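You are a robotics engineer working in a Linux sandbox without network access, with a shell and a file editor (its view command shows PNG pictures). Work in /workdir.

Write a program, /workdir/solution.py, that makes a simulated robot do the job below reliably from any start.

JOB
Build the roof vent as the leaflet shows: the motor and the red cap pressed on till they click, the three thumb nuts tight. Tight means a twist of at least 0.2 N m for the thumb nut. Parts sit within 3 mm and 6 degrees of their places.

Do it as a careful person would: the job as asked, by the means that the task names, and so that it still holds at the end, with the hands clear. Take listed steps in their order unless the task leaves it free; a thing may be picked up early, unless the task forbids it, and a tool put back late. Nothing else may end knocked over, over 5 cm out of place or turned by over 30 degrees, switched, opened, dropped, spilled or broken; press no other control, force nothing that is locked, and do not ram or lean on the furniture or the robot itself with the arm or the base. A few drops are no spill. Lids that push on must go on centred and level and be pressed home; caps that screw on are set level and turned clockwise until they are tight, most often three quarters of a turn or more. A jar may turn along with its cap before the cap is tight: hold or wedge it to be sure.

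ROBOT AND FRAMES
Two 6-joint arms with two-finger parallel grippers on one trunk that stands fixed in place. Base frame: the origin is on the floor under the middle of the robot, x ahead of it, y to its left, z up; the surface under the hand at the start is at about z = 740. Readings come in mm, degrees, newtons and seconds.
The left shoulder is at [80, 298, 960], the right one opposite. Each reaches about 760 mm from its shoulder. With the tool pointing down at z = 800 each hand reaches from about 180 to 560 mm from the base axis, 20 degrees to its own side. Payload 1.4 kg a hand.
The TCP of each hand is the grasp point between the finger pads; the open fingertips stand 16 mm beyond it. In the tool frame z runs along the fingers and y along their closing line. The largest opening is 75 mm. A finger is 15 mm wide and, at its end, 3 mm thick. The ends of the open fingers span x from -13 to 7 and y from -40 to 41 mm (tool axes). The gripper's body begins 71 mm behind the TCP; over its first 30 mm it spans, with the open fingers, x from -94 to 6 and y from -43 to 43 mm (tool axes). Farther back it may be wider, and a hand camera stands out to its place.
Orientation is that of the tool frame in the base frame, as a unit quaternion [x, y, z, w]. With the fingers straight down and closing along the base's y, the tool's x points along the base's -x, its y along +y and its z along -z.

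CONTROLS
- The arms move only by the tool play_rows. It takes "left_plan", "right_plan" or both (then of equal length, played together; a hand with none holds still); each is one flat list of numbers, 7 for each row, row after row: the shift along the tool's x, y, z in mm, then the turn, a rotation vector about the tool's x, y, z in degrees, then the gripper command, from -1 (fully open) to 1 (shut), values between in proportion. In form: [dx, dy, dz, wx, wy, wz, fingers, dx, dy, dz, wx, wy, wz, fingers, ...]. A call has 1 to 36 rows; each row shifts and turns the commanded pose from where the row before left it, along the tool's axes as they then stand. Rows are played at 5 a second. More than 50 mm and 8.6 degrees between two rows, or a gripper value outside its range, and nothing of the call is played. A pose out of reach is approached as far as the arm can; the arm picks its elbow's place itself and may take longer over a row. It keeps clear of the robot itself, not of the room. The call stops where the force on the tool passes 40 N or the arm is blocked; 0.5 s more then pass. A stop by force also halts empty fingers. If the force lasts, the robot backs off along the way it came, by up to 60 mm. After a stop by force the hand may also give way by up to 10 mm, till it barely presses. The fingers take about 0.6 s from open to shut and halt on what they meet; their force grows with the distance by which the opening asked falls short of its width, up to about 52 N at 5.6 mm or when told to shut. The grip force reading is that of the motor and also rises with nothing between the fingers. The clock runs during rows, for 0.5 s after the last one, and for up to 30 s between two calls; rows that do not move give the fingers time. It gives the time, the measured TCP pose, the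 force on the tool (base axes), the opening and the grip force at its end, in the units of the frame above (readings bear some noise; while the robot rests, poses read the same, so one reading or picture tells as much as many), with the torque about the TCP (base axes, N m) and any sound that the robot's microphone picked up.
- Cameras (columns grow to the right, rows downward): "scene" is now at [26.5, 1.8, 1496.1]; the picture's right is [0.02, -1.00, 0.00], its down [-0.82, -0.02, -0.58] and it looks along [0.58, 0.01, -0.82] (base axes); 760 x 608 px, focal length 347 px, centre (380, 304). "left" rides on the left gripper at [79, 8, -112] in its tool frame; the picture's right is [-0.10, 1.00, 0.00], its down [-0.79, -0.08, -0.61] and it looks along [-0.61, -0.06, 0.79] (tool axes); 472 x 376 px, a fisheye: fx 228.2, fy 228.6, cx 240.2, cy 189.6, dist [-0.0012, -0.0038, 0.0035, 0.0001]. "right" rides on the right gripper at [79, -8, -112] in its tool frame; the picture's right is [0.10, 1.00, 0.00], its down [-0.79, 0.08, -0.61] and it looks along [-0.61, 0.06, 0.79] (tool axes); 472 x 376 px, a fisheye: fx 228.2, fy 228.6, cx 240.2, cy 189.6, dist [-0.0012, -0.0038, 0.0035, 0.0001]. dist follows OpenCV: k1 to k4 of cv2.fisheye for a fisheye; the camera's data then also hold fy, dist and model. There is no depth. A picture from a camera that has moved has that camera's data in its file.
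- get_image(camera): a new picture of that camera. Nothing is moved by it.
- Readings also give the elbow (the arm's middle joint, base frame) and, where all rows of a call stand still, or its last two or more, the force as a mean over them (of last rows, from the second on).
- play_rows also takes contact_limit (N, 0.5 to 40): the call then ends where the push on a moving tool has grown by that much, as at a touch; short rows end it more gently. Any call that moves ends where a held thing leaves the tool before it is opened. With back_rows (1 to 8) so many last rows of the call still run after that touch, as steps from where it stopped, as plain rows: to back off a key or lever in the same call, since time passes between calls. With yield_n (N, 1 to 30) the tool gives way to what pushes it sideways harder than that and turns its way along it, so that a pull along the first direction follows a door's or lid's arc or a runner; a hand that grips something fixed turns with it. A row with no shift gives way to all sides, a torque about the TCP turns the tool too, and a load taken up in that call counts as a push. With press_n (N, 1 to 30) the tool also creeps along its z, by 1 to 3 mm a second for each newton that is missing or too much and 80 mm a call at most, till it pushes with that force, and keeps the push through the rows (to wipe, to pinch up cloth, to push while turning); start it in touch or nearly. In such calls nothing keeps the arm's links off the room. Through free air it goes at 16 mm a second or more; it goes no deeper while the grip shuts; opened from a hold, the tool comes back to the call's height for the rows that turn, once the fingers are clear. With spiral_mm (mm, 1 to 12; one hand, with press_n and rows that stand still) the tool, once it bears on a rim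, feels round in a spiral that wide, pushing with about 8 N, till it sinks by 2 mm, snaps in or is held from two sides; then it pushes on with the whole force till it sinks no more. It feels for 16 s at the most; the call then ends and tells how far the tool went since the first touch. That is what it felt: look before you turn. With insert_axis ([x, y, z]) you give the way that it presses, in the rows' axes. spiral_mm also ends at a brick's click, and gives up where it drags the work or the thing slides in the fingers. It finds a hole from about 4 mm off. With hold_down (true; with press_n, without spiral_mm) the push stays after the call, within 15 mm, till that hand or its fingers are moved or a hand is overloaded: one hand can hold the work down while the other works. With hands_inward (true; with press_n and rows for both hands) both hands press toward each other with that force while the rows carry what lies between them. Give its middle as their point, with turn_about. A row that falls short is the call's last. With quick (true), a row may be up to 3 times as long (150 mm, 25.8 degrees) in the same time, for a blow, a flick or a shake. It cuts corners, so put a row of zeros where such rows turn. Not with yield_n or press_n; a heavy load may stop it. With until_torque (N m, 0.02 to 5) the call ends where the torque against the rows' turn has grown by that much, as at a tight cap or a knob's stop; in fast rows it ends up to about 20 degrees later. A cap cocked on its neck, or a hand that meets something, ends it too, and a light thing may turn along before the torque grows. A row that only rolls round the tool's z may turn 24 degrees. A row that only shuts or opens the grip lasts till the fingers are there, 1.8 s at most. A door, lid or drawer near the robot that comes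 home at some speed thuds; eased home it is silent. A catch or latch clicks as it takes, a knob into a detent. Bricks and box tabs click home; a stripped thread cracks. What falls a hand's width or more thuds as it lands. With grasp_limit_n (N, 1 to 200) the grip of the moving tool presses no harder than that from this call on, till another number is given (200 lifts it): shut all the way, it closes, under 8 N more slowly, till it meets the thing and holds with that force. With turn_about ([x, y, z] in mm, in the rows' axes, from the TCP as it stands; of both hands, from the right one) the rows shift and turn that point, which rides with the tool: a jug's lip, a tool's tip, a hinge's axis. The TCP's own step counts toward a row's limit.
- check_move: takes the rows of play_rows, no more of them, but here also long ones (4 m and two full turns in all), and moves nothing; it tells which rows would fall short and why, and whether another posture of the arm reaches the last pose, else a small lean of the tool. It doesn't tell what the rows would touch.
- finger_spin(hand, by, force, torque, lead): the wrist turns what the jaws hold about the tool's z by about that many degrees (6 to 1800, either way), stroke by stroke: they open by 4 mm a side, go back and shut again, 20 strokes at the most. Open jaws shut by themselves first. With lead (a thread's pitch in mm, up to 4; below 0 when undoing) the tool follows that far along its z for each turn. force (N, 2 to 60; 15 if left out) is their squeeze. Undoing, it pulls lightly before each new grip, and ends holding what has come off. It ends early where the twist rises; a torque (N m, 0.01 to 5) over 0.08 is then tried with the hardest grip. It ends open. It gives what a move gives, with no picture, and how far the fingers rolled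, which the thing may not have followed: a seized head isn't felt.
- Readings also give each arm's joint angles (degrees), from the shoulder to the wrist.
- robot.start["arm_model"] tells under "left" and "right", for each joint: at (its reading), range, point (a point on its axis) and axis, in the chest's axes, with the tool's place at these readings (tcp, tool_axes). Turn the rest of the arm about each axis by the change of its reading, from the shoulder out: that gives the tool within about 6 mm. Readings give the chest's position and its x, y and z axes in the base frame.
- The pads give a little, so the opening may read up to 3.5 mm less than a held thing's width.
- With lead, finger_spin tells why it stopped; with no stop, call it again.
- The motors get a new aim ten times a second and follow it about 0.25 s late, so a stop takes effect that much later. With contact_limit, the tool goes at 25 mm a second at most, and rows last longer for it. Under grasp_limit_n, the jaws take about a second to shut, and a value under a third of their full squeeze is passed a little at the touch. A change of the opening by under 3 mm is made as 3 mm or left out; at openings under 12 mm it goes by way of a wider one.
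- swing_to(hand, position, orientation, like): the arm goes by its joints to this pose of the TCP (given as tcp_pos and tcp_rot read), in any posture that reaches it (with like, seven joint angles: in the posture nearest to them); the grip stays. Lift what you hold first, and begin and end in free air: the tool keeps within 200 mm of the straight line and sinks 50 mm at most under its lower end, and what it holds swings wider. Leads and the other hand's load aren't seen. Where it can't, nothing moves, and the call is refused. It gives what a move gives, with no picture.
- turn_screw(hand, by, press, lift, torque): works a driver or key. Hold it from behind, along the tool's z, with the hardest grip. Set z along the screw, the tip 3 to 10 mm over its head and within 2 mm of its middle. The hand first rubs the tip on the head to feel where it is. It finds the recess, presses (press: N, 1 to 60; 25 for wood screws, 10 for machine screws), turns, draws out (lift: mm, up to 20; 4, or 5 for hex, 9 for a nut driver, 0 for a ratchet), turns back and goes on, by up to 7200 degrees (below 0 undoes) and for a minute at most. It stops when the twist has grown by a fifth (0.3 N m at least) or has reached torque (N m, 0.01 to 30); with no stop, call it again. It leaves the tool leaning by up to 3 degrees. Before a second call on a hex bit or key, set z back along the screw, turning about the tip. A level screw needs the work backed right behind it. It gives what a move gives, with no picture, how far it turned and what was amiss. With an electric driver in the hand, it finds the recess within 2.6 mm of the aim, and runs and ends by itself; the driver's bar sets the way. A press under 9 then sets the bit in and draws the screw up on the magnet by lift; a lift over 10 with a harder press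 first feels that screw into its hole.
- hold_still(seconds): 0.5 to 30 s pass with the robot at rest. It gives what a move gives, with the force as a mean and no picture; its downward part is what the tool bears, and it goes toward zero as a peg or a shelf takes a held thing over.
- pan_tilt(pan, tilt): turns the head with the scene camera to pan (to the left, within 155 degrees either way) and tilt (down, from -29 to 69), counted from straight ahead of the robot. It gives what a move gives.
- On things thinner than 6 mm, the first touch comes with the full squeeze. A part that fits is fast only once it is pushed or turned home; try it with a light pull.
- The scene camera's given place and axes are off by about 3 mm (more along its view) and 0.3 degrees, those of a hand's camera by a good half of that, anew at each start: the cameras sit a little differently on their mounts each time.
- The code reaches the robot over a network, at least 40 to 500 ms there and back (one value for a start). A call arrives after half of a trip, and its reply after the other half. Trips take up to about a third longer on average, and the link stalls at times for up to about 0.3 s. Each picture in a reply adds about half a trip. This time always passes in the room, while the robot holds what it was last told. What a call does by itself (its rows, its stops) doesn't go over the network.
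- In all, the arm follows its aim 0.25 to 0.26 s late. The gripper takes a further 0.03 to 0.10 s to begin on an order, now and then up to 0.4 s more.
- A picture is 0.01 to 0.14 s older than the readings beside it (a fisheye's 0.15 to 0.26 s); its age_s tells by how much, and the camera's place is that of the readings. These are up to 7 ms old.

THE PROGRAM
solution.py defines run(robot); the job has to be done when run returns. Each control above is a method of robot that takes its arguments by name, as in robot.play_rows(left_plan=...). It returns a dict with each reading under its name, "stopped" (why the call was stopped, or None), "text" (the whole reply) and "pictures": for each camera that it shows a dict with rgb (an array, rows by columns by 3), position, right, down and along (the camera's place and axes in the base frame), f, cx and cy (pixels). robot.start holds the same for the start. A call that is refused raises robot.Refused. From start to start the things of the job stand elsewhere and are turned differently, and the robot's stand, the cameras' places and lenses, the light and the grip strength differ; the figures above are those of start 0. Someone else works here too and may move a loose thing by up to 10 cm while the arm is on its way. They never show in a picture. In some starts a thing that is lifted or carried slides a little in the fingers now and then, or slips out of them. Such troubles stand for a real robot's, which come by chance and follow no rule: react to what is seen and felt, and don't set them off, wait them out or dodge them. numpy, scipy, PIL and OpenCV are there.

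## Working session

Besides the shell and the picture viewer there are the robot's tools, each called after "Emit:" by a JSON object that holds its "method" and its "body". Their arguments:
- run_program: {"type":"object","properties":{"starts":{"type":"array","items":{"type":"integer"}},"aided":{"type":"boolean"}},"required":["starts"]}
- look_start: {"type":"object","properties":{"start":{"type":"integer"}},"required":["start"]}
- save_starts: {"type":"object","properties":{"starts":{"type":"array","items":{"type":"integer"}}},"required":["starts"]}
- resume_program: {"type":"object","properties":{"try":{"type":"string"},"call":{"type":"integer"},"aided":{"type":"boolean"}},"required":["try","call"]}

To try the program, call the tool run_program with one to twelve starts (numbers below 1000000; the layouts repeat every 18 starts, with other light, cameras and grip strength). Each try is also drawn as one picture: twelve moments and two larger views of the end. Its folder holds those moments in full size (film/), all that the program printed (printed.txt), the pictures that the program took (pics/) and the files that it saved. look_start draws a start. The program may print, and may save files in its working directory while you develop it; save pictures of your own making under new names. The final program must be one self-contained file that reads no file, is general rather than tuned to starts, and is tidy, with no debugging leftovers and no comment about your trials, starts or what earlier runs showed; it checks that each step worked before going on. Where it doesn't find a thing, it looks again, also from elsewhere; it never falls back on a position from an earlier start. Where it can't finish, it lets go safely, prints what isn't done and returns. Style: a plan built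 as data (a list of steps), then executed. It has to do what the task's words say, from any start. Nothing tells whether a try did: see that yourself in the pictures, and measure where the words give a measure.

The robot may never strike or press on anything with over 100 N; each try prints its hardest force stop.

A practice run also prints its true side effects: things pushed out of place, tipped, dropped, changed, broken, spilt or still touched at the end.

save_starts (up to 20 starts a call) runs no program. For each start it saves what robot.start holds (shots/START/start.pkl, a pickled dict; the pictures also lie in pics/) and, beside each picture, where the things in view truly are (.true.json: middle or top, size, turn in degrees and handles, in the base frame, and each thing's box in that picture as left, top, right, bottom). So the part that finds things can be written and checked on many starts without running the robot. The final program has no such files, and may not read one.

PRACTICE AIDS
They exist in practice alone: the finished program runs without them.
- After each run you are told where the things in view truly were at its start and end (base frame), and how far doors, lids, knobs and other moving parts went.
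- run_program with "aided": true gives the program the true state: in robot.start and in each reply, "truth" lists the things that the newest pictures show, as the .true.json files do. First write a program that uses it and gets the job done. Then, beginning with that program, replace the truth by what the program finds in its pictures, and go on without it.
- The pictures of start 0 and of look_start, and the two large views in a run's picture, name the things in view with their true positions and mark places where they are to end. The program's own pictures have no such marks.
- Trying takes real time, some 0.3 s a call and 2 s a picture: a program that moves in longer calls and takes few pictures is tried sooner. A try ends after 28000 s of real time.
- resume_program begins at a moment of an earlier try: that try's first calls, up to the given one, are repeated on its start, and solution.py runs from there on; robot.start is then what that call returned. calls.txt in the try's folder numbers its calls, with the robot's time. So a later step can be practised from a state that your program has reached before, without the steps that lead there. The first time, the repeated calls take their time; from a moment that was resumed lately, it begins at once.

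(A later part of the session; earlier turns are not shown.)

```bash
cd /workdir && tail -8 src/e_arm.py && cat dev/hook.py dev/full.py dev/mk.sh dev/sh.py dev/lg.sh && ls dev runs | head -120
```

```text
        lead = self.q + self.lead(self.q, np.eye(6)[1])
        pushes = [(1.5 + k / 8.5) * flat(60 * k) - force * min(1, (k + 1) / 4) * UP for k in range(18)]
        self.play([lead + self.strain(self.q, push) for push in (0 * UP, *pushes, -force * UP, -force * UP)], touch=True)

    def jaws(self, opening, squeeze=200, rows=3):
        """Opens or shuts the fingers, with the arm at ease."""
        self.play([self.q] * rows, [opening] * rows, touch=True, grasp_limit_n=squeeze)

import pickle,time,os,traceback
np.set_printoptions(precision=2,suppress=True,linewidth=170)
_dbg=open('debug.txt','w');_S={'n':0,'m':0,'t':0,'B':None}
def dbg(*a): print(f"[{_S['n']}]",*a,file=_dbg,flush=True)
class Spy:
    def __init__(s,r): s.r=r;s.start=r.start;s.Refused=r.Refused;s.log=[];changes(r.start.get('truth') or [])
    def __getattr__(s,name):
        def f(**k):
            try: r=getattr(s.r,name)(**k)
            except s.Refused as e: dbg('REFUSED',name,e);raise
            _S['n']+=1;_S['last']=r if 'left_tcp_pos' in r else _S.get('last');changes(r.get('truth') or []);_S['truth']=r.get('truth') or _S.get('truth');_S['t']=r.get('t',_S['t']);s.last=r
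            s.log.append((_S['n'],name,k,{a:b for a,b in r.items() if a not in('pictures','text')}))
            ex=[l for l in r['text'].split('\n') if 'reach' in l or not l.startswith(('t:','left','right','chest','head','stops so'))] if name!='get_image' else []
            if (r['stopped'] or ex) and 'torque grew' not in str(r['stopped']): dbg('!!',name,r['stopped'],[e for e in ex if e!=r['stopped']])
            return r
        return f
def nodes_of(B): return B.scene()+[a.camera for a in B.arms]+[B.head]
def state(B):
    N=nodes_of(B);ix=lambda n:None if n is None else N.index(n)
    return dict(n=_S['n'],nodes=[(n.p,n.R,ix(n.parent)) for n in N],arms=[{k:(ix(v) if k=='held' else v) for k,v in a.__dict__.items() if k not in('robot','pair','chain','hand','fingers','camera')} for a in B.arms],
      extra={k:v for k,v in B.__dict__.items() if isinstance(v,(int,float,str,np.ndarray,set))},whites=[c.white for c in N[-3:]],goal=B.goal and B.goal.__dict__,source=B.source and (B.source[0],ix(B.source[1]),*B.source[2:]))
def setstate(B,S):
    N=nodes_of(B)
    for n,(p,R,k) in zip(N,S['nodes']): n.p,n.R,n.parent=p,R,None if k is None else N[k]
    for a,d in zip(B.arms,S['arms']):
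        a.__dict__.update(d);a.held=None if d['held'] is None else N[d['held']]
    for c,w in zip(N[-3:],S.get('whites',())): c.white=w
    B.__dict__.update(S['extra']);B.goal=S.get('goal') and Grip(**S['goal']);so=S.get('source');B.source=so and (so[0],None if so[1] is None else N[so[1]],*so[2:])
def snap(B,name,**more):
    pickle.dump({**state(B),'more':more},open(f'snap_{name}.pkl','wb'));dbg('SNAP',name,'t',_S['t'])
def restore(cls,robot,run,name):
    S=pickle.load(open(f'/workdir/runs/{run}/snap_{name}.pkl','rb'))
    real=robot.start;robot.start=pickle.load(open('/workdir/shots/0/start.pkl','rb'));B=cls(robot);robot.start=real
    setstate(B,S);_S['n']=S['n'];_S['B']=B;return B,S['more']
def nm(B,n): return next((k for k,v in B.parts.items() if v is n),n.kind.name if n.kind else '?')
def wrap_(cls,name):
    def d(f):
        o=getattr(cls,name);setattr(cls,name,lambda s,*a,**k:f(o,s,*a,**k))
    return d
@wrap_(Bench,'measure')
def _(o,B,views,free,*a,**k):
    b4=[(x.hand.p.copy(),x.hand.R) for x in B.arms];f4={n:(n.p.copy(),n.R) for n in (free or {})};st=state(B)
    f=o(B,views,free,*a,**k);_S['m']+=1
    dbg(f"M{_S['m']}",*[f"{x.name[0]}{(x.hand.p-p).round(1)}{rotvec(x.hand.R@R.T).round(1)}" for x,(p,R) in zip(B.arms,b4) if any(v.node is x.camera for v in views)],
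        *[f"{nm(B,n)}{(n.p-p).round(1)}{rotvec(n.R@R.T).round(1)} {f.share.get(n,0):.2f}/{f.count.get(n,0)}" for n,(p,R) in f4.items()],f'vent {f.share[B.vent]:.2f}/{f.count[B.vent]}',f'g{len(a[0])}' if a else '')
    cv2.imwrite(f"m{_S['m']:03d}.jpg",np.hstack([overlay(v,B.things(),B.scene())[200:,110:830] for v in views])[...,::-1],[1,88])
    N=nodes_of(B);pickle.dump(dict(before=st,after=state(B),views=[(N.index(v.node),v.image.clip(0,255).astype(np.uint8),v.f,v.centre,v.dist) for v in views],free={N.index(n):s for n,s in (free or {}).items()}),open(f"m{_S['m']:03d}.pkl",'wb'))
    return f
def F(A): return np.round(_S['last'].get(A.name+'_contact_force',[0])).astype(int)
@wrap_(Arm,'move')
def _(o,A,w,*a,**k):
    q0=A.q;r=o(A,w,*a,**k);dbg('  move',A.name[0],'to',A.pose(w[-1])[0].round(0),'err',(A.hand.p-A.pose(w[-1])[0]).round(1),'eq',(A.q-w[-1]).round(1),'F',F(A),'gap',A.gap);return r
@wrap_(Arm,'pulse')
def _(o,A,c,*a,**k):
    q0=A.q;r=o(A,c,*a,**k);dbg('  pulse',c.round(2),(A.q-q0).round(2));return r
@wrap_(Arm,'trim')
def _(o,A,p,R,at=None,*a,**k):
    l=A.hand.local(A.hand.p if at is None else at);n=_S['n'];r=o(A,p,R,at,*a,**k)
    if _S['n']>n: dbg('  trim',r,_S['n']-n,(A.hand.world(l)-p-R@l).round(1),rotvec(A.hand.R@R.T).round(1))
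    return r
@wrap_(Arm,'jaws')
def _(o,A,*a,**k):
    r=o(A,*a,**k);dbg('jaws',a,'gap',A.gap,'grip',_S['last'][A.name+'_grip_force'],'F',F(A));return r
@wrap_(Arm,'play')
def _(o,A,*a,**k):
    r=o(A,*a,**k)
    if 'until_torque' in k: L=_S['last'];dbg('STROKE',r and r[:20],'gap',A.gap,'grip',L[A.name+'_grip_force'],'T',L[A.name+'_torque'][2],'F',F(A),'z',round(A.hand.p[2]-740,1),'nut',round(_S['B'].parts[_S['step'].part].p[2],1),tru(_S['B'],_S['step']),'t',_S['t'])
    return r
for nme in ('dip','wiggle','push'):
    @wrap_(Arm,nme)
    def _(o,A,*a,nme=nme,**k):
        r=o(A,*a,**k);show(_S['B'],A,nme+str(np.round(a,1)));return r
for nme in ('align','lower','slide','thread','present'):
    @wrap_(Fitter,nme)
    def _(o,B,A,*a,nme=nme,**k):
        r=o(B,A,*a,**k);show(B,A,nme);return r
@wrap_(Fitter,'sight')
def _(o,B,A,**k):
    m=A.held;g=m.p.copy(),m.R;r=o(B,A,**k)
    if norm(m.p-g[0])>3.5: dbg('SLID',(m.p-g[0]).round(1),rotvec(m.R@g[1].T).round(1))
    show(B,A,'sight');return r
@wrap_(Fitter,'inspect')
def _(o,B,st):
    r=o(B,st);dbg('INSPECT',st.part,r,np.round(B.offset(st),1),'seat',st.seat,tru(B,st));return r
for nme in ('choose_grips','choose_stroke'):
    @wrap_(Fitter,nme)
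    def _(o,B,A,*a,nme=nme,**k):
        r=o(B,A,*a,**k);dbg(nme[7:],A.name[0],round(r[0]),[(round(g.az),g.lean,g.side) for g in r[1:] if g]);return r
@wrap_(Bench,'find_holes')
def _(o,B,v,m):
    y=heading(m.pose()[1][:,0]);r=o(B,v,m);dbg('  holes',r,round(wrap(heading(m.pose()[1][:,0])-y),1));return r
@wrap_(Bench,'locate')
def _(o,B,v,t,c):
    _S['B']=B;s=o(B,v,t,c);dbg('SURVEY',f'{nm(B,t)} {t.p.round()} {round(heading(t.R[:,0]))} {s:.2f}');return s
@wrap_(Fitter,'carry_out')
def _(o,B,st):
    _S['B']=B;_S['step']=st;dbg('STEP',st.part);snap(B,st.part.replace(' ',''));return o(B,st)
@wrap_(Fitter,'recover')
def _(o,B,st,*a):
    dbg('RECOVER',st.part,repr(a[0]),[f.name for f in traceback.extract_tb(a[0].__traceback__) if f.name not in('_','<lambda>')]);snap(B,f"rec{_S['n']}",trouble=(type(a[0]).__name__,str(a[0])),step=st.part);return o(B,st,*a)
def guarded(f):
    def run(robot):
        R=Spy(robot);t=time.time()
        try: f(R)
        except Exception: dbg(traceback.format_exc());print(traceback.format_exc()[-400:])
        dbg('END robot t',_S['t'],'real',round(time.time()-t),'cpu',round(time.process_time()));pickle.dump(R.log,open('calls.pkl','wb'))
    return run
def tru(B,st):
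    name=st.part.split()[0];c=B.parts[st.part].pose()[0]
    T=sorted([t for t in _S.get('truth') or [] if name in t['name']],key=lambda t:norm(t['centre'][:2]-c[:2]))
    return 'TRUE '+' '.join(f"{np.array(t['centre'])-[0,0,740]} y{t['yaw']:.0f} t{t['tilt']} f{t['foot_top_z'][0]-740:.0f}" for t in T[:1])
def show(B,A,t):
    m=A.held
    if m is not None: dbg(t,'foot',(B.vent.local(m.pose()[0])-_S['step'].axis).round(1),'ax',m.pose()[1][:2,2],'F',F(A),'gap',A.gap,tru(B,_S['step']) if t=='sight' else '')
_seen={}
def changes(T):
    for name in {t['name'] for t in T}:
        for t in [t for t in T if t['name']==name]:
            old=_seen.setdefault(name,[]);c=np.array(t['centre'])
            if not any(norm(c-o)<4 for o in old):
                old.append(c);B=_S['B']
                if B and not any(a.held is not None and norm(a.hand.p-c)<90 for a in B.arms) and not (abs(c[:2]-B.vent.p[:2]).max()<95): dbg('SEEN',name,c,'yaw',t['yaw'],'tilt',t['tilt'])
run=guarded(run)
#!/bin/bash
cd /workdir; cat src/*.py dev/draw.py dev/hook.py $1 > solution.py; python -c "exec(open('/workdir/solution.py').read())" && rm -f debug.txt
import sys,cv2,numpy as np
sys.path.insert(0,'/workdir/dev');from util import *
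run=sys.argv[1];k=float(sys.argv[2]);ims=[]
for i in sys.argv[3:]:
    im=cv2.imread(f'/workdir/runs/{run}/m{int(i):03d}.jpg')[...,::-1]
    for j in range(0,im.shape[1],720): ims.append(cv2.putText(up(im[:,j:j+720],k),i,(5,25),0,.8,(255,255,0),2))
save('a',tile(ims,int(1950//(720*k))))
#!/bin/bash
r=${1:-$(ls /workdir/runs | tail -1)}; grep -vE "${2:-^\[[0-9]+\]   }" /workdir/runs/$r/debug.txt | sed -E "s/; the commanded pose is now the measured one//g; s/ +/ /g; s/\[ /[/g; s/ \]/]/g; s/\. / /g; s/\.\]/]/g"
dev:
all.py
am.py
ba.py
ba2.py
base0.py
bias.py
cam.py
cl.py
col.pkl
col.py
cr.py
draw.py
dry.py
e1.py
e2.py
e3.py
e4.py
e5.py
e6.py
e7.py
eq.py
ev1.py
ev2.py
ev3.py
far.py
fit0.py
fr.py
fr2.py
fr3.py
fr4.py
fr5.py
full.py
hm.py
hm2.py
hook.py
jq.py
kin.py
kin0.py
lg.sh
lib.py
mk.sh
nu.py
nut2.py
probe.py
probe2.py
reach.py
rf.py
scr.py
scr2.py
scr3.py
seat.py
sh.py
shapes0.py
src025
src028
steps.py
sub.py
t1.py
t10.py
t12.py
t13.py
t14.py
t15.py
t2.py
t3.py
t4.py
t5.py
t6.py
t7.py
t8.py
t9.py
tq.py
util.py
x1.py
x10.py
x2.py
x3.py
x4.py
x5.py
x6.py
x7.py
x8.py
x9.py

runs:
002_start0
003_start13
004_start0
004_start1
004_start2
004_start3
004_start4
004_start5
004_start6
004_start7
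004_start8
005_start0
006_start3
007_start3
008_start0
009_start0
010_start0
011_start0
012_start0
012_start1
012_start2
012_start4
013_start0
014_start0
015_start0
016_start0
017_start0
018_start0
019_start0
020_start0
021_start0
022_start0
023_start0
024_start100
```

```bash
cd /workdir && ls runs/031_start146 | head -30; grep -n "nut 0" -A60 runs/031_start146/debug.txt | cut -c1-220 | head -110
```

```text
calls.pkl
calls.txt
debug.txt
film
film.png
m001.jpg
m001.pkl
m002.jpg
m002.pkl
m003.jpg
m003.pkl
m004.jpg
m004.pkl
m005.jpg
m005.pkl
m006.jpg
m006.pkl
m007.jpg
m007.pkl
m008.jpg
m008.pkl
m009.jpg
m009.pkl
m010.jpg
m010.pkl
m011.jpg
m011.pkl
m012.jpg
m012.pkl
m013.jpg
342:[263] STEP nut 0
343-[263] SNAP nut0 t 506.1
344-[263] stroke l 38 [(3, 53, 1), (-57, 53, 1)]
345-[263] grips l 33 [(-14, 53, 1), (-21, 53, 1)]
346-[264]   move l to [413. 212. 925.] err [0.1 0.6 1.2] eq [-0.1 -0.2 -0.   0.1 -0.1 -0.2] F [0 0 0] gap 75.0
347:[265] M68 l[-0.  -0.  -0.3][-0.2  0.1  0.1] nut 0[-0.  -0.3 -0. ][0.1 0.  0. ] 0.92/24 parts board[-0.7  0.3  0. ][0.  0.  0.1] 0.98/143 vent 0.97/119 g2
348-[265] stroke l 38 [(3, 53, 1), (-57, 53, 1)]
349-[265] grips l 33 [(-14, 53, 1), (-21, 53, 1)]
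350-[266]   move l to [437. 206. 802.] err [-0.9  0.3 -0.6] eq [ 0.  -0.1 -0.2  0.9  0.2  0.1] F [0 0 0] gap 75.0
351:[267] M69 l[-0.3 -0.  -0.3][ 0.1 -0.  -0.1] nut 0[ 0.3 -0.5 -0.2][ 0.2  0.1 -0. ] 0.69/35 parts board[0.5 0.  0. ][0. 0. 0.] 0.87/139 vent 0.76/109 g2
352-[268]   move l to [437. 206. 775.] err [-1.7  0.7 -0.9] eq [ 0.  -0.1  0.2  0.2  0.1 -0. ] F [ 0  0 -1] gap 53.0
353:[269] M70 l[-0.5  0.1 -0.4][ 0.1  0.1 -0. ] nut 0[ 0.2 -0.  -0. ][-0.  -0.1 -0. ] 0.63/38 parts board[ 0.6 -0.1  0. ][ 0.   0.  -0.3] 0.81/110 vent 0.22/77 g2
354-[270]   pulse [ 0.    0.85  0.   -1.5   0.    0.2 ] [-0.    1.07  0.02 -1.7   0.03  0.12]
355-[270]   trim True 1 [-0.6  0.4 -0.1] [ 0.  -0.2  0.1]
356-[271] jaws (0, 40, 7) gap 25.5 grip 32.5 F [-1  0 -1]
357-[272]   move l to [437. 206. 797.] err [-2.5  0.3 -3.2] eq [ 0.1  0.3  0.1  0.2  0.  -0. ] F [0 1 0] gap 25.5
358-[273]   move r to [ 240. -450. 1000.] err [0.2 0.9 0.9] eq [ 0.1 -0.1 -0.1  0.2 -0.   0.1] F [ 0 -1  0] gap 43.7
359-[274]   move l to [645.   1. 897.] err [-1.9  1.7 -5. ] eq [-0.1  0.2  0.3  0.4 -0.1  0.1] F [2 0 0] gap 25.5
360-[275]   move r to [ 542. -138.  944.] err [ 1.2 -0.2  1.6] eq [-0.1  0.1 -0.5  0.2 -0.1  0. ] F [ 0  0 -1] gap 74.7
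361:[277] M71 l[ 0.2  0.3 -0. ][ 0.1 -0.1 -0. ] r[ 0.2 -0.5  0.6][-0.  -0.  -0.1] nut 0[ 3.1  0.2 -5. ][ 0. -0. -0.] 0.74/57 vent 0.93/182 g2
362-[277] SLID [ 3.1  0.2 -5. ] [ 0. -0. -0.]
363-[277] sight foot [ -7.5   4.2 132.3] ax [ 0.01 -0.01] F [1 0 0] gap 25.5 TRUE [653.   2. 140.] y-99 t1 f132
364-[277] present foot [ -7.5   4.2 132.3] ax [ 0.01 -0.01] F [1 0 0] gap 25.5 
365-[278]   move l to [650.  -1. 884.] err [-2.1  1.8 -6.7] eq [-0.1  0.4  0.2  0.5 -0.1 -0. ] F [1 0 1] gap 25.5
366-[279]   pulse [ 0.    0.    0.   -0.91  0.    0.37] [-0.04 -0.03  0.1  -0.08  0.02  0.2 ]
367-[280]   pulse [ 0.    0.    0.   -0.94 -0.28  0.  ] [ 0.01  0.01 -0.02 -0.04 -0.02  0.01]
368-[282]   pulse [ 0.    0.    0.   -0.87 -0.21  0.  ] [ 0.01 -0.05  0.13 -0.09 -0.    0.  ]
369-[283]   pulse [ 0.    0.    0.   -0.9   0.    0.28] [ 0.07  0.04 -0.38 -0.9   0.    0.41]
370-[284]   pulse [ 0.    0.    0.    0.43  0.   -0.58] [ 0.05  0.04 -0.11  1.12  0.01 -0.49]
371-[285]   pulse [ 0.    0.    0.   -0.58  0.   -0.52] [-0.03 -0.02  0.07 -0.82 -0.   -0.51]
372-[285]   trim True 7 [ 0.6 -0.2  0.2] [ 0.2 -0.1 -0.3]
373:[287] M72 l[ 0.5  0.9 -0.3][0.  0.  0.1] r[-0.   0.   0.1][-0. -0.  0.] nut 0[-0.2 -0.   0.4][ 0. -0. -0.] 0.65/54 vent 0.96/178 g2
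374-[287] sight foot [  1.6   0.3 121.7] ax [-0. -0.] F [ 0 -1  0] gap 25.5 TRUE [662.  -2. 129.] y-99 t0 f122
375-[287] align foot [  1.6   0.3 121.7] ax [-0. -0.] F [ 0 -1  0] gap 25.5 
376-[288] dip[5.9] foot [  1.2   1.5 117.5] ax [ 0.01 -0.01] F [-2  1  0] gap 25.5 
377-[289] wiggle[] foot [  0.6   0.4 115. ] ax [ 0.01 -0.01] F [ 0 -1  5] gap 25.5 
378:[291] M73 l[ 2.2 -0.9  0.2][-1.2 -0.   1.2] r[-0.1  0.1  0.1][0. 0. 0.] nut 0[-0.2  0.   0.3][ 0. -0. -0.] 0.61/54 vent 0.99/168 g3
379-[291] sight foot [  3.3  -1.  115.2] ax [0.01 0.01] F [ 0 -1  5] gap 25.5 TRUE [661.  -2. 126.] y-99 t1 f118
380-[291] stroke l 38 [(3, 53, 1), (-57, 53, 1)]
381-[292] thread foot [  3.4   0.2 116.3] ax [0.02 0.01] F [-8  2  0] gap 25.5 
382-[293] jaws (38.5,) gap 38.4 grip 0.1 F [ 1 -1  0]
383:[295] M74 l[-0.3 -1.   0.4][ 0.  -0.1 -0.1] r[-0.   0.   0.1][-0.  0.  0.] nut 0[-0.4 -0.4 -1. ][-0.2 -0.6 -0. ] 0.28/60 vent 0.95/183 g2
384:[295] INSPECT nut 0 True [  0.6 115.3] seat 110.3 TRUE [664.  -7. 121.] y-125 t37 f105
385-[295] stroke l 38 [(3, 53, 1), (-57, 53, 1)]
386-[296]   move r to [ 240. -450. 1000.] err [-0.1  0.6  0.4] eq [ 0.1 -0.3  0.2 -0.1  0.   0.1] F [-1  0  0] gap 74.7
387-[297] SEEN thumb nut [722.  13. 748.] yaw -71.0 tilt 180
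388:[298] M75 l[ 1.3  0.8 -0.2][-0.1 -0.1  0.2] nut 0[0. 0. 0.][0. 0. 0.] 0.00/0 vent 0.00/0 
389-[299]   pulse [ 0.    0.    0.    1.16 -0.8   0.  ] [-0.1  -0.08  0.12  1.31 -1.19 -0.02]
390-[299]   trim True 1 [-0.8  0.6 -0.1] [-0.5  1.2 -0.8]
391-[300] STROKE None gap 21.5 grip 0.1 T 0.07 F [-5  1 -1] z 135.6 nut 115.3 TRUE [722.  13.   8.] y-71 t180 f0 t 590.2
392:[302] M76 l[ 1.3  1.2 -0. ][-0.1 -0.1  0.2] nut 0[0. 0. 0.][0. 0. 0.] 0.00/0 vent 0.00/0 
393-[303]   pulse [ 0.    0.    0.    1.01 -0.78  0.  ] [-0.07  0.03 -0.16  1.03 -1.01 -0.03]
394-[303]   trim True 1 [0.5 0.1 0.7] [-0.6  0.7 -0.7]
395-[304] STROKE None gap 21.5 grip 0.1 T 0.06 F [-7  3  0] z 137.3 nut 115.3 TRUE [722.  13.   8.] y-71 t180 f0 t 599.1
396:[307] M77 l[1.3 0.9 0.1][-0.1 -0.1  0.2] nut 0[0. 0. 0.][0. 0. 0.] 0.00/0 vent 0.00/0 
397-[308]   pulse [ 0.    0.    0.    0.91 -0.66  0.  ] [-0.07  0.02 -0.09  0.89 -0.8   0.  ]
398-[308]   trim True 1 [0.4 0.3 0.6] [-0.3  0.5 -0.5]
399-[309] STROKE None gap 21.5 grip 0.1 T 0.06 F [-5  3  0] z 135.1 nut 115.3 TRUE [722.  13.   8.] y-71 t180 f0 t 609.4
400:[311] M78 l[ 0.9  0.7 -0. ][-0.1 -0.1  0.1] nut 0[0. 0. 0.][0. 0. 0.] 0.00/0 vent 0.00/0 
401-[312] STROKE None gap 21.5 grip 0.1 T 0.1 F [-7  2  0] z 138.1 nut 115.3 TRUE [722.  13.   8.] y-71 t180 f0 t 617.9
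402:[312] RECOVER nut 0 Lost('the jaws do not find the nut on its stud') ['carry_out', 'screw_down']
403-[312] SNAP rec312 t 617.9
404-[313] jaws (33.5,) gap 33.4 grip 0.0 F [-3  1  0]
405-[314]   move l to [519.  94. 905.] err [ 1.1 -0.6  0.7] eq [-0.1  0.2 -0.3 -0.  -0.4 -0.1] F [-1  0 -1] gap 33.4
406-[315]   move r to [520. -97. 905.] err [ 0.1 -2.4 -0.8] eq [-0.2 -0.2  0.5 -0.5  0.2  0.3] F [-3 -1  0] gap 74.7
407:[317] M79 l[0.4 0.5 0.5][-0. -0.  0.] r[ 0.8 -1.4  0.6][-0.2 -0.1 -0.3] nut 0[0. 0. 0.][0. 0. 0.] 0.00/43 vent 0.97/350 g2
408:[317] INSPECT nut 0 False [  0.  116.3] seat 110.3 TRUE [722.  13.   8.] y-71 t180 f0
409-[318]   move l to [ 240.  450. 1000.] err [ 0.9 -0.7  0.2] eq [ 0.2  0.  -0.  -0.   0.   0.4] F [0 0 0] gap 33.4
410-[319]   move r to [ 241. -449. 1000.] err [-0.2  0.9 -0.2] eq [ 0.2 -0.3  0.3 -0.1  0.2  0.1] F [0 0 0] gap 74.7
411:[321] SURVEY nut 0 [614. 135. 740.] -4 0.00
412:[321] SURVEY nut 0 [407. 276. 740.] 2 0.11
413:[323] SURVEY nut 0 [ 764. -154.  740.] -2 0.03
414:[323] SURVEY nut 0 [450. 164. 740.] 2 0.07
415-[324]   move l to [ 520.  240. 1000.] err [-1.6  0.7 -3.3] eq [-0.1  0.6 -0.4  0.8 -0.1 -0.1] F [3 0 2] gap 75.0
416:[325] SURVEY nut 0 [498. 141. 740.] -4 0.01
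417:[325] SURVEY nut 0 [508. 195. 752.] 4 0.02
418-[326]   move l to [ 240.  450. 1000.] err [1.4 1.  0.1] eq [ 0.  -0.1  0.1 -0.5 -0.  -0.1] F [ 0 -1 -1] gap 75.0
419-[327]   move r to [ 520. -240. 1000.] err [2.3 0.6 3.2] eq [-0.   0.1 -0.9 -0.  -0.2  0. ] F [-3 -1 -1] gap 74.7
420:[328] SURVEY nut 0 [ 488. -165.  740.] -4 0.00
421:[328] SURVEY nut 0 [504. 200. 752.] -4 0.02
422-[329]   move r to [ 240. -450. 1000.] err [ 6.8 -3.7 -0.3] eq [ 0.1  0.2 -0.  -1.8 -0.1  0.1] F [ 1 -1  1] gap 74.7
423:[329] RECOVER nut 0 Lost('the thumb nut is nowhere to be seen') ['carry_out', 'recover', 'search', 'find']
424-[329] SNAP rec329 t 661.5
425-[331]   move r to [520. -97. 905.] err [ 0.4 -1.5 -0.3] eq [-0.1 -0.1  0.1 -0.1  0.2  0.4] F [ 0 -1  0] gap 74.7
426-[332]   move l to [520.  94. 905.] err [1.4 0.9 2.1] eq [-0.2 -0.  -0.3  0.2 -0.3 -0.1] F [1 0 0] gap 75.0
427:[334] M80 l[0.7 1.1 0.6][ 0.  -0.1  0.2] r[ 0.8 -1.3  0.4][-0.2 -0.1 -0.2] nut 0[0. 0. 0.][0. 0. 0.] 0.00/37 vent 0.97/349 g2
428:[334] INSPECT nut 0 False [  0.  116.3] seat 110.3 TRUE [451. 256.  19.] y-92 t0 f12
429-[335]   move l to [ 240.  450. 1000.] err [-0.2 -0.5  0.1] eq [ 0.1  0.1 -0.1  0.3  0.   0.1] F [-1  0 -1] gap 75.0
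430-[336]   move r to [ 241. -449. 1000.] err [-0.5  0.4  0.3] eq [ 0.  -0.2  0.1 -0.   0.1 -0. ] F [0 0 0] gap 74.7
431:[338] SURVEY nut 0 [ 536. -142.  740.] 2 0.01
432:[338] SURVEY nut 0 [465. 164. 740.] -4 0.12
433:[340] SURVEY nut 0 [ 488. -165.  740.] -4 0.00
434:[340] SURVEY nut 0 [408. 283. 740.] 2 0.07
435-[341]   move l to [ 520.  240. 1000.] err [ 0.6 -0.   2.3] eq [-0.   0.3 -1.   0.6 -0.  -0. ] F [2 0 2] gap 75.0
436:[342] SURVEY nut 0 [667. 142. 740.] 4 0.01
437:[342] SURVEY nut 0 [701. 529. 740.] -4 0.03
438-[344]   move l to [ 240.  450. 1000.] err [1.  0.5 0.5] eq [ 0.  -0.1 -0.  -0.3 -0.1 -0.1] F [ 0 -1  0] gap 75.0
439-[345]   move r to [ 520. -240. 1000.] err [ 0.8 -0.   1. ] eq [-0.1 -0.2  0.2 -0.4 -0.1  0.1] F [-4  0 -2] gap 74.7
440:[346] SURVEY nut 0 [ 488. -165.  740.] -4 0.00
441:[346] SURVEY nut 0 [499. 203. 752.] -2 0.01
442-[347]   move r to [ 240. -450. 1000.] err [ 5.1 -4.7 -0.6] eq [-0.2 -0.   0.2 -1.8 -0.  -0.2] F [0 0 0] gap 74.7
443:[347] RECOVER nut 0 Lost('the thumb nut is nowhere to be seen') ['carry_out', 'recover', 'search', 'find']
444-[347] SNAP rec347 t 706.9
445-[349]   move r to [520. -97. 905.] err [-0.8 -1.7 -3.2] eq [-0.1  0.   0.6 -0.4  0.3  0.2] F [-2 -1  0] gap 74.7
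446-[350]   move l to [520.  94. 905.] err [1.1 1.2 0.5] eq [-0.1 -0.1  0.2 -0.4  0.2 -0.1] F [-1  0  0] gap 75.0
447:[352] M81 l[0.8 1.3 0.5][ 0.  -0.1  0.2] r[ 0.5 -0.8  0.3][-0.1 -0.  -0.1] nut 0[0. 0. 0.][0. 0. 0.] 0.00/34 vent 0.97/351 g2
448:[352] INSPECT nut 0 False [  0.  116.3] seat 110.3 TRUE [451. 256.  19.] y-92 t0 f12
449-[353]   move l to [ 240.  449. 1000.] err [ 0.1 -1.2 -0.1] eq [ 0.2 -0.   0.   0.1  0.1  0.4] F [0 1 0] gap 75.0
450-[354]   move r to [ 240. -450. 1000.] err [0.1 0.2 0.6] eq [ 0.1 -0.  -0.1  0.1  0.1  0.2] F [1 0 1] gap 74.7
451:[356] SURVEY nut 0 [ 769. -152.  740.] 0 0.02
```

```bash
cd /workdir && cat dev/rf.py dev/util.py dev/draw.py dev/lib.py | head -150; python dev/sh.py 031_start146 1.3 72 73 74
```

```text
exec(open('/workdir/dev/lib.py').read())
h=open('/workdir/dev/hook.py').read();exec(h[h.index('def nodes_of'):h.index('def snap')]);_S={'n':0}
class Stub:
    start=pickle.load(open('/workdir/shots/0/start.pkl','rb'))
def reload(run,i,which='before'):
    D=pickle.load(open(f'/workdir/runs/{run}/m{i:03d}.pkl','rb'));B=Fitter(Stub);setstate(B,D[which]);N=nodes_of(B);V=[]
    for k,im,f,c,d in D['views']:
        v=View(dict(rgb=im,f=1,cx=0,cy=0),N[k]);v.f,v.centre,v.dist=f,c,d;V.append(v)
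    return B,V,{N[k]:s for k,s in D['free'].items()}
def crop(v,B,X,w=50,k=6,bodies=None):
    im=overlay(v,bodies or B.things(),B.scene(),k);u=(np.array(v.image.shape[1::-1])-1-v.pixels(X)) if v.dist is not None else v.pixels(X);u=(u.clip(0,np.array(v.image.shape[1::-1])-1)*k).astype(int);W=w*k
    return np.pad(im,((W,W),(W,W),(0,0)))[u[1]:u[1]+2*W,u[0]:u[0]+2*W]
import re,functools,os
@functools.cache
def whites(run):
    out=[]
    for i in (1,4):
        B,V,F=reload(run,i,'after');V[0].balance(B.vent.world(ring(88,FLANGE)));out.append(V[0].node.white)
    return out
def load(run,i,which='after'):
    B,V,F=reload(run,i,which);B.right.camera.white,B.left.camera.white=whites(run);return B,V,F
def cases(pattern='024_start1*'):
    """(run,i,stage,part,clean): clean until the step's first SLID or RECOVER"""
    for run in sorted(glob.glob('/workdir/runs/'+pattern)):
        run=run.split('/')[-1];L=open(f'/workdir/runs/{run}/debug.txt').read().split('\n');part=None;k=0
        for j,l in enumerate(L):
            if ' STEP ' in l: part=l.split('STEP ')[1];clean=True;k=0
            if 'RECOVER' in l or 'SLID' in L[min(j+1,len(L)-1)]: clean=False
            m=re.search(r'\] M(\d+) ',l)
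            if m and part:
                nxt=' '.join(L[j+1:j+3]);stage='sight' if 'sight' in L[j+1] or 'SLID' in L[j+1] else 'inspect' if 'INSPECT' in L[j+1] else f'pick{k}';k+=1
                yield run,int(m[1]),stage,part,clean and not (run.endswith('104') and int(m[1])>34)
def hitmap(f,B,m,size=320,w=None):
    ims=[]
    for mt,miss in zip(f.matches,f.misses()):
        v,body,X=mt[:3]
        if body is not m: continue
        uv=v.pixels(body.world(X));c=(uv.min(0)+uv.max(0))/2;h=w or np.ptp(uv,axis=0).max()/2+8;k=size/2/h
        im=cv2.warpAffine(v.image.clip(0,255).astype(np.uint8),np.array([[k,0,size/2-k*c[0]],[0,k,size/2-k*c[1]]]),(size,size),flags=cv2.INTER_CUBIC)
        for u,t,ms,s in zip(uv,mt[3],miss,mt[5]):
            P=lambda u:tuple(np.round(((u-c)*k+size/2)*16).astype(int))
            cv2.circle(im,P(u),30,(0,80,255) if s==0 else (0,255,0) if abs(ms)<.8 else (255,0,0),-1,cv2.LINE_AA,4)
            if s>0 and abs(ms)>.8: cv2.line(im,P(u),P(t),(255,0,0),1,cv2.LINE_AA,4)
        ims.append(cv2.putText(np.ascontiguousarray(im[::-1,::-1]),f'{f.share[m]:.2f}',(4,18),0,.6,(255,255,0),2))
    return ims
import pickle,cv2,numpy as np,glob,sys
def load(run): return pickle.load(open(f'/workdir/runs/{run}/log.pkl','rb'))
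def pics(log,cam=None):
    out=[];last=log[0][2]
    for n,k,r in log[1:]:
        if r is None: continue
        if 'left_tcp_pos' in r: last=r
        if n=='get_image' and (cam is None or k['camera']==cam):
            p=dict(r['pictures'][k['camera']]);p['cam']=k['camera'];p['read']=last;p['truth']=r.get('truth');out.append(p)
    return out
def save(n,im): cv2.imwrite(f'/workdir/v/{n}.png',np.ascontiguousarray(im[...,::-1]))
def tile(ims,c):
    h=max(i.shape[0] for i in ims);w=max(i.shape[1] for i in ims)
    G=np.zeros((h*((len(ims)+c-1)//c),w*c,3),np.uint8)
    for i,m in enumerate(ims): G[i//c*h:i//c*h+m.shape[0],i%c*w:i%c*w+m.shape[1]]=m
    return G
def up(im,f): return cv2.resize(np.ascontiguousarray(im),None,fx=f,fy=f,interpolation=cv2.INTER_CUBIC)
def plot(series,title='',w=280,h=230,lines=False):
    im=np.full((h,w,3),255,np.uint8);cols=[(220,0,0),(0,0,220),(0,150,0),(230,140,0),(150,0,150),(0,150,150),(0,0,0)]
    S=[(np.asarray(x,float),np.asarray(y,float)) for x,y in series if len(x)]
    x0,x1=min(x.min() for x,y in S),max(x.max() for x,y in S)+1e-9;y0,y1=min(y.min() for x,y in S),max(y.max() for x,y in S)+1e-9
    f=lambda x,y:(int(8+(x-x0)/(x1-x0)*(w-16)),int(h-18-(y-y0)/(y1-y0)*(h-36)))
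    cv2.line(im,f(x0,0),f(x1,0),(190,190,190));cv2.line(im,f(0,y0),f(0,y1),(190,190,190))
    for (x,y),c in zip(S,cols*3):
        P=[f(a,b) for a,b in zip(x,y)]
        for p in P: cv2.circle(im,p,2,c,-1)
        if lines: cv2.polylines(im,[np.array(P)],False,c)
    cv2.putText(im,f'{title} y[{y0:.2f},{y1:.2f}]',(4,12),0,.42,(0,0,0));cv2.putText(im,f'x[{x0:.2f},{x1:.2f}]',(4,h-4),0,.42,(0,0,0));cv2.rectangle(im,(0,0),(w-1,h-1),(0,0,0))
    return im
def overlay(view,bodies,scene,k=2):
    im=cv2.resize(np.clip(view.image,0,255).astype(np.uint8),None,fx=k,fy=k,interpolation=cv2.INTER_CUBIC)
    for b in bodies:
        sm=view.samples(b,scene,4)
        for u in view.pixels(b.world(b.shape.points(sm)[0])): cv2.circle(im,tuple(np.round(((u+.5)*k-.5)*16).astype(int)),12,(0,255,0),-1,cv2.LINE_AA,4)
    return np.ascontiguousarray(im[::-1,::-1]) if view.dist is not None else im
import sys,glob,time;sys.path.insert(0,'/workdir/dev')
from util import *
for f in sorted(glob.glob('/workdir/src/*.py')): exec(compile(open(f).read(),f,'exec'))
np.set_printoptions(precision=2,suppress=True,linewidth=170)
exec(open('/workdir/dev/draw.py').read())
```

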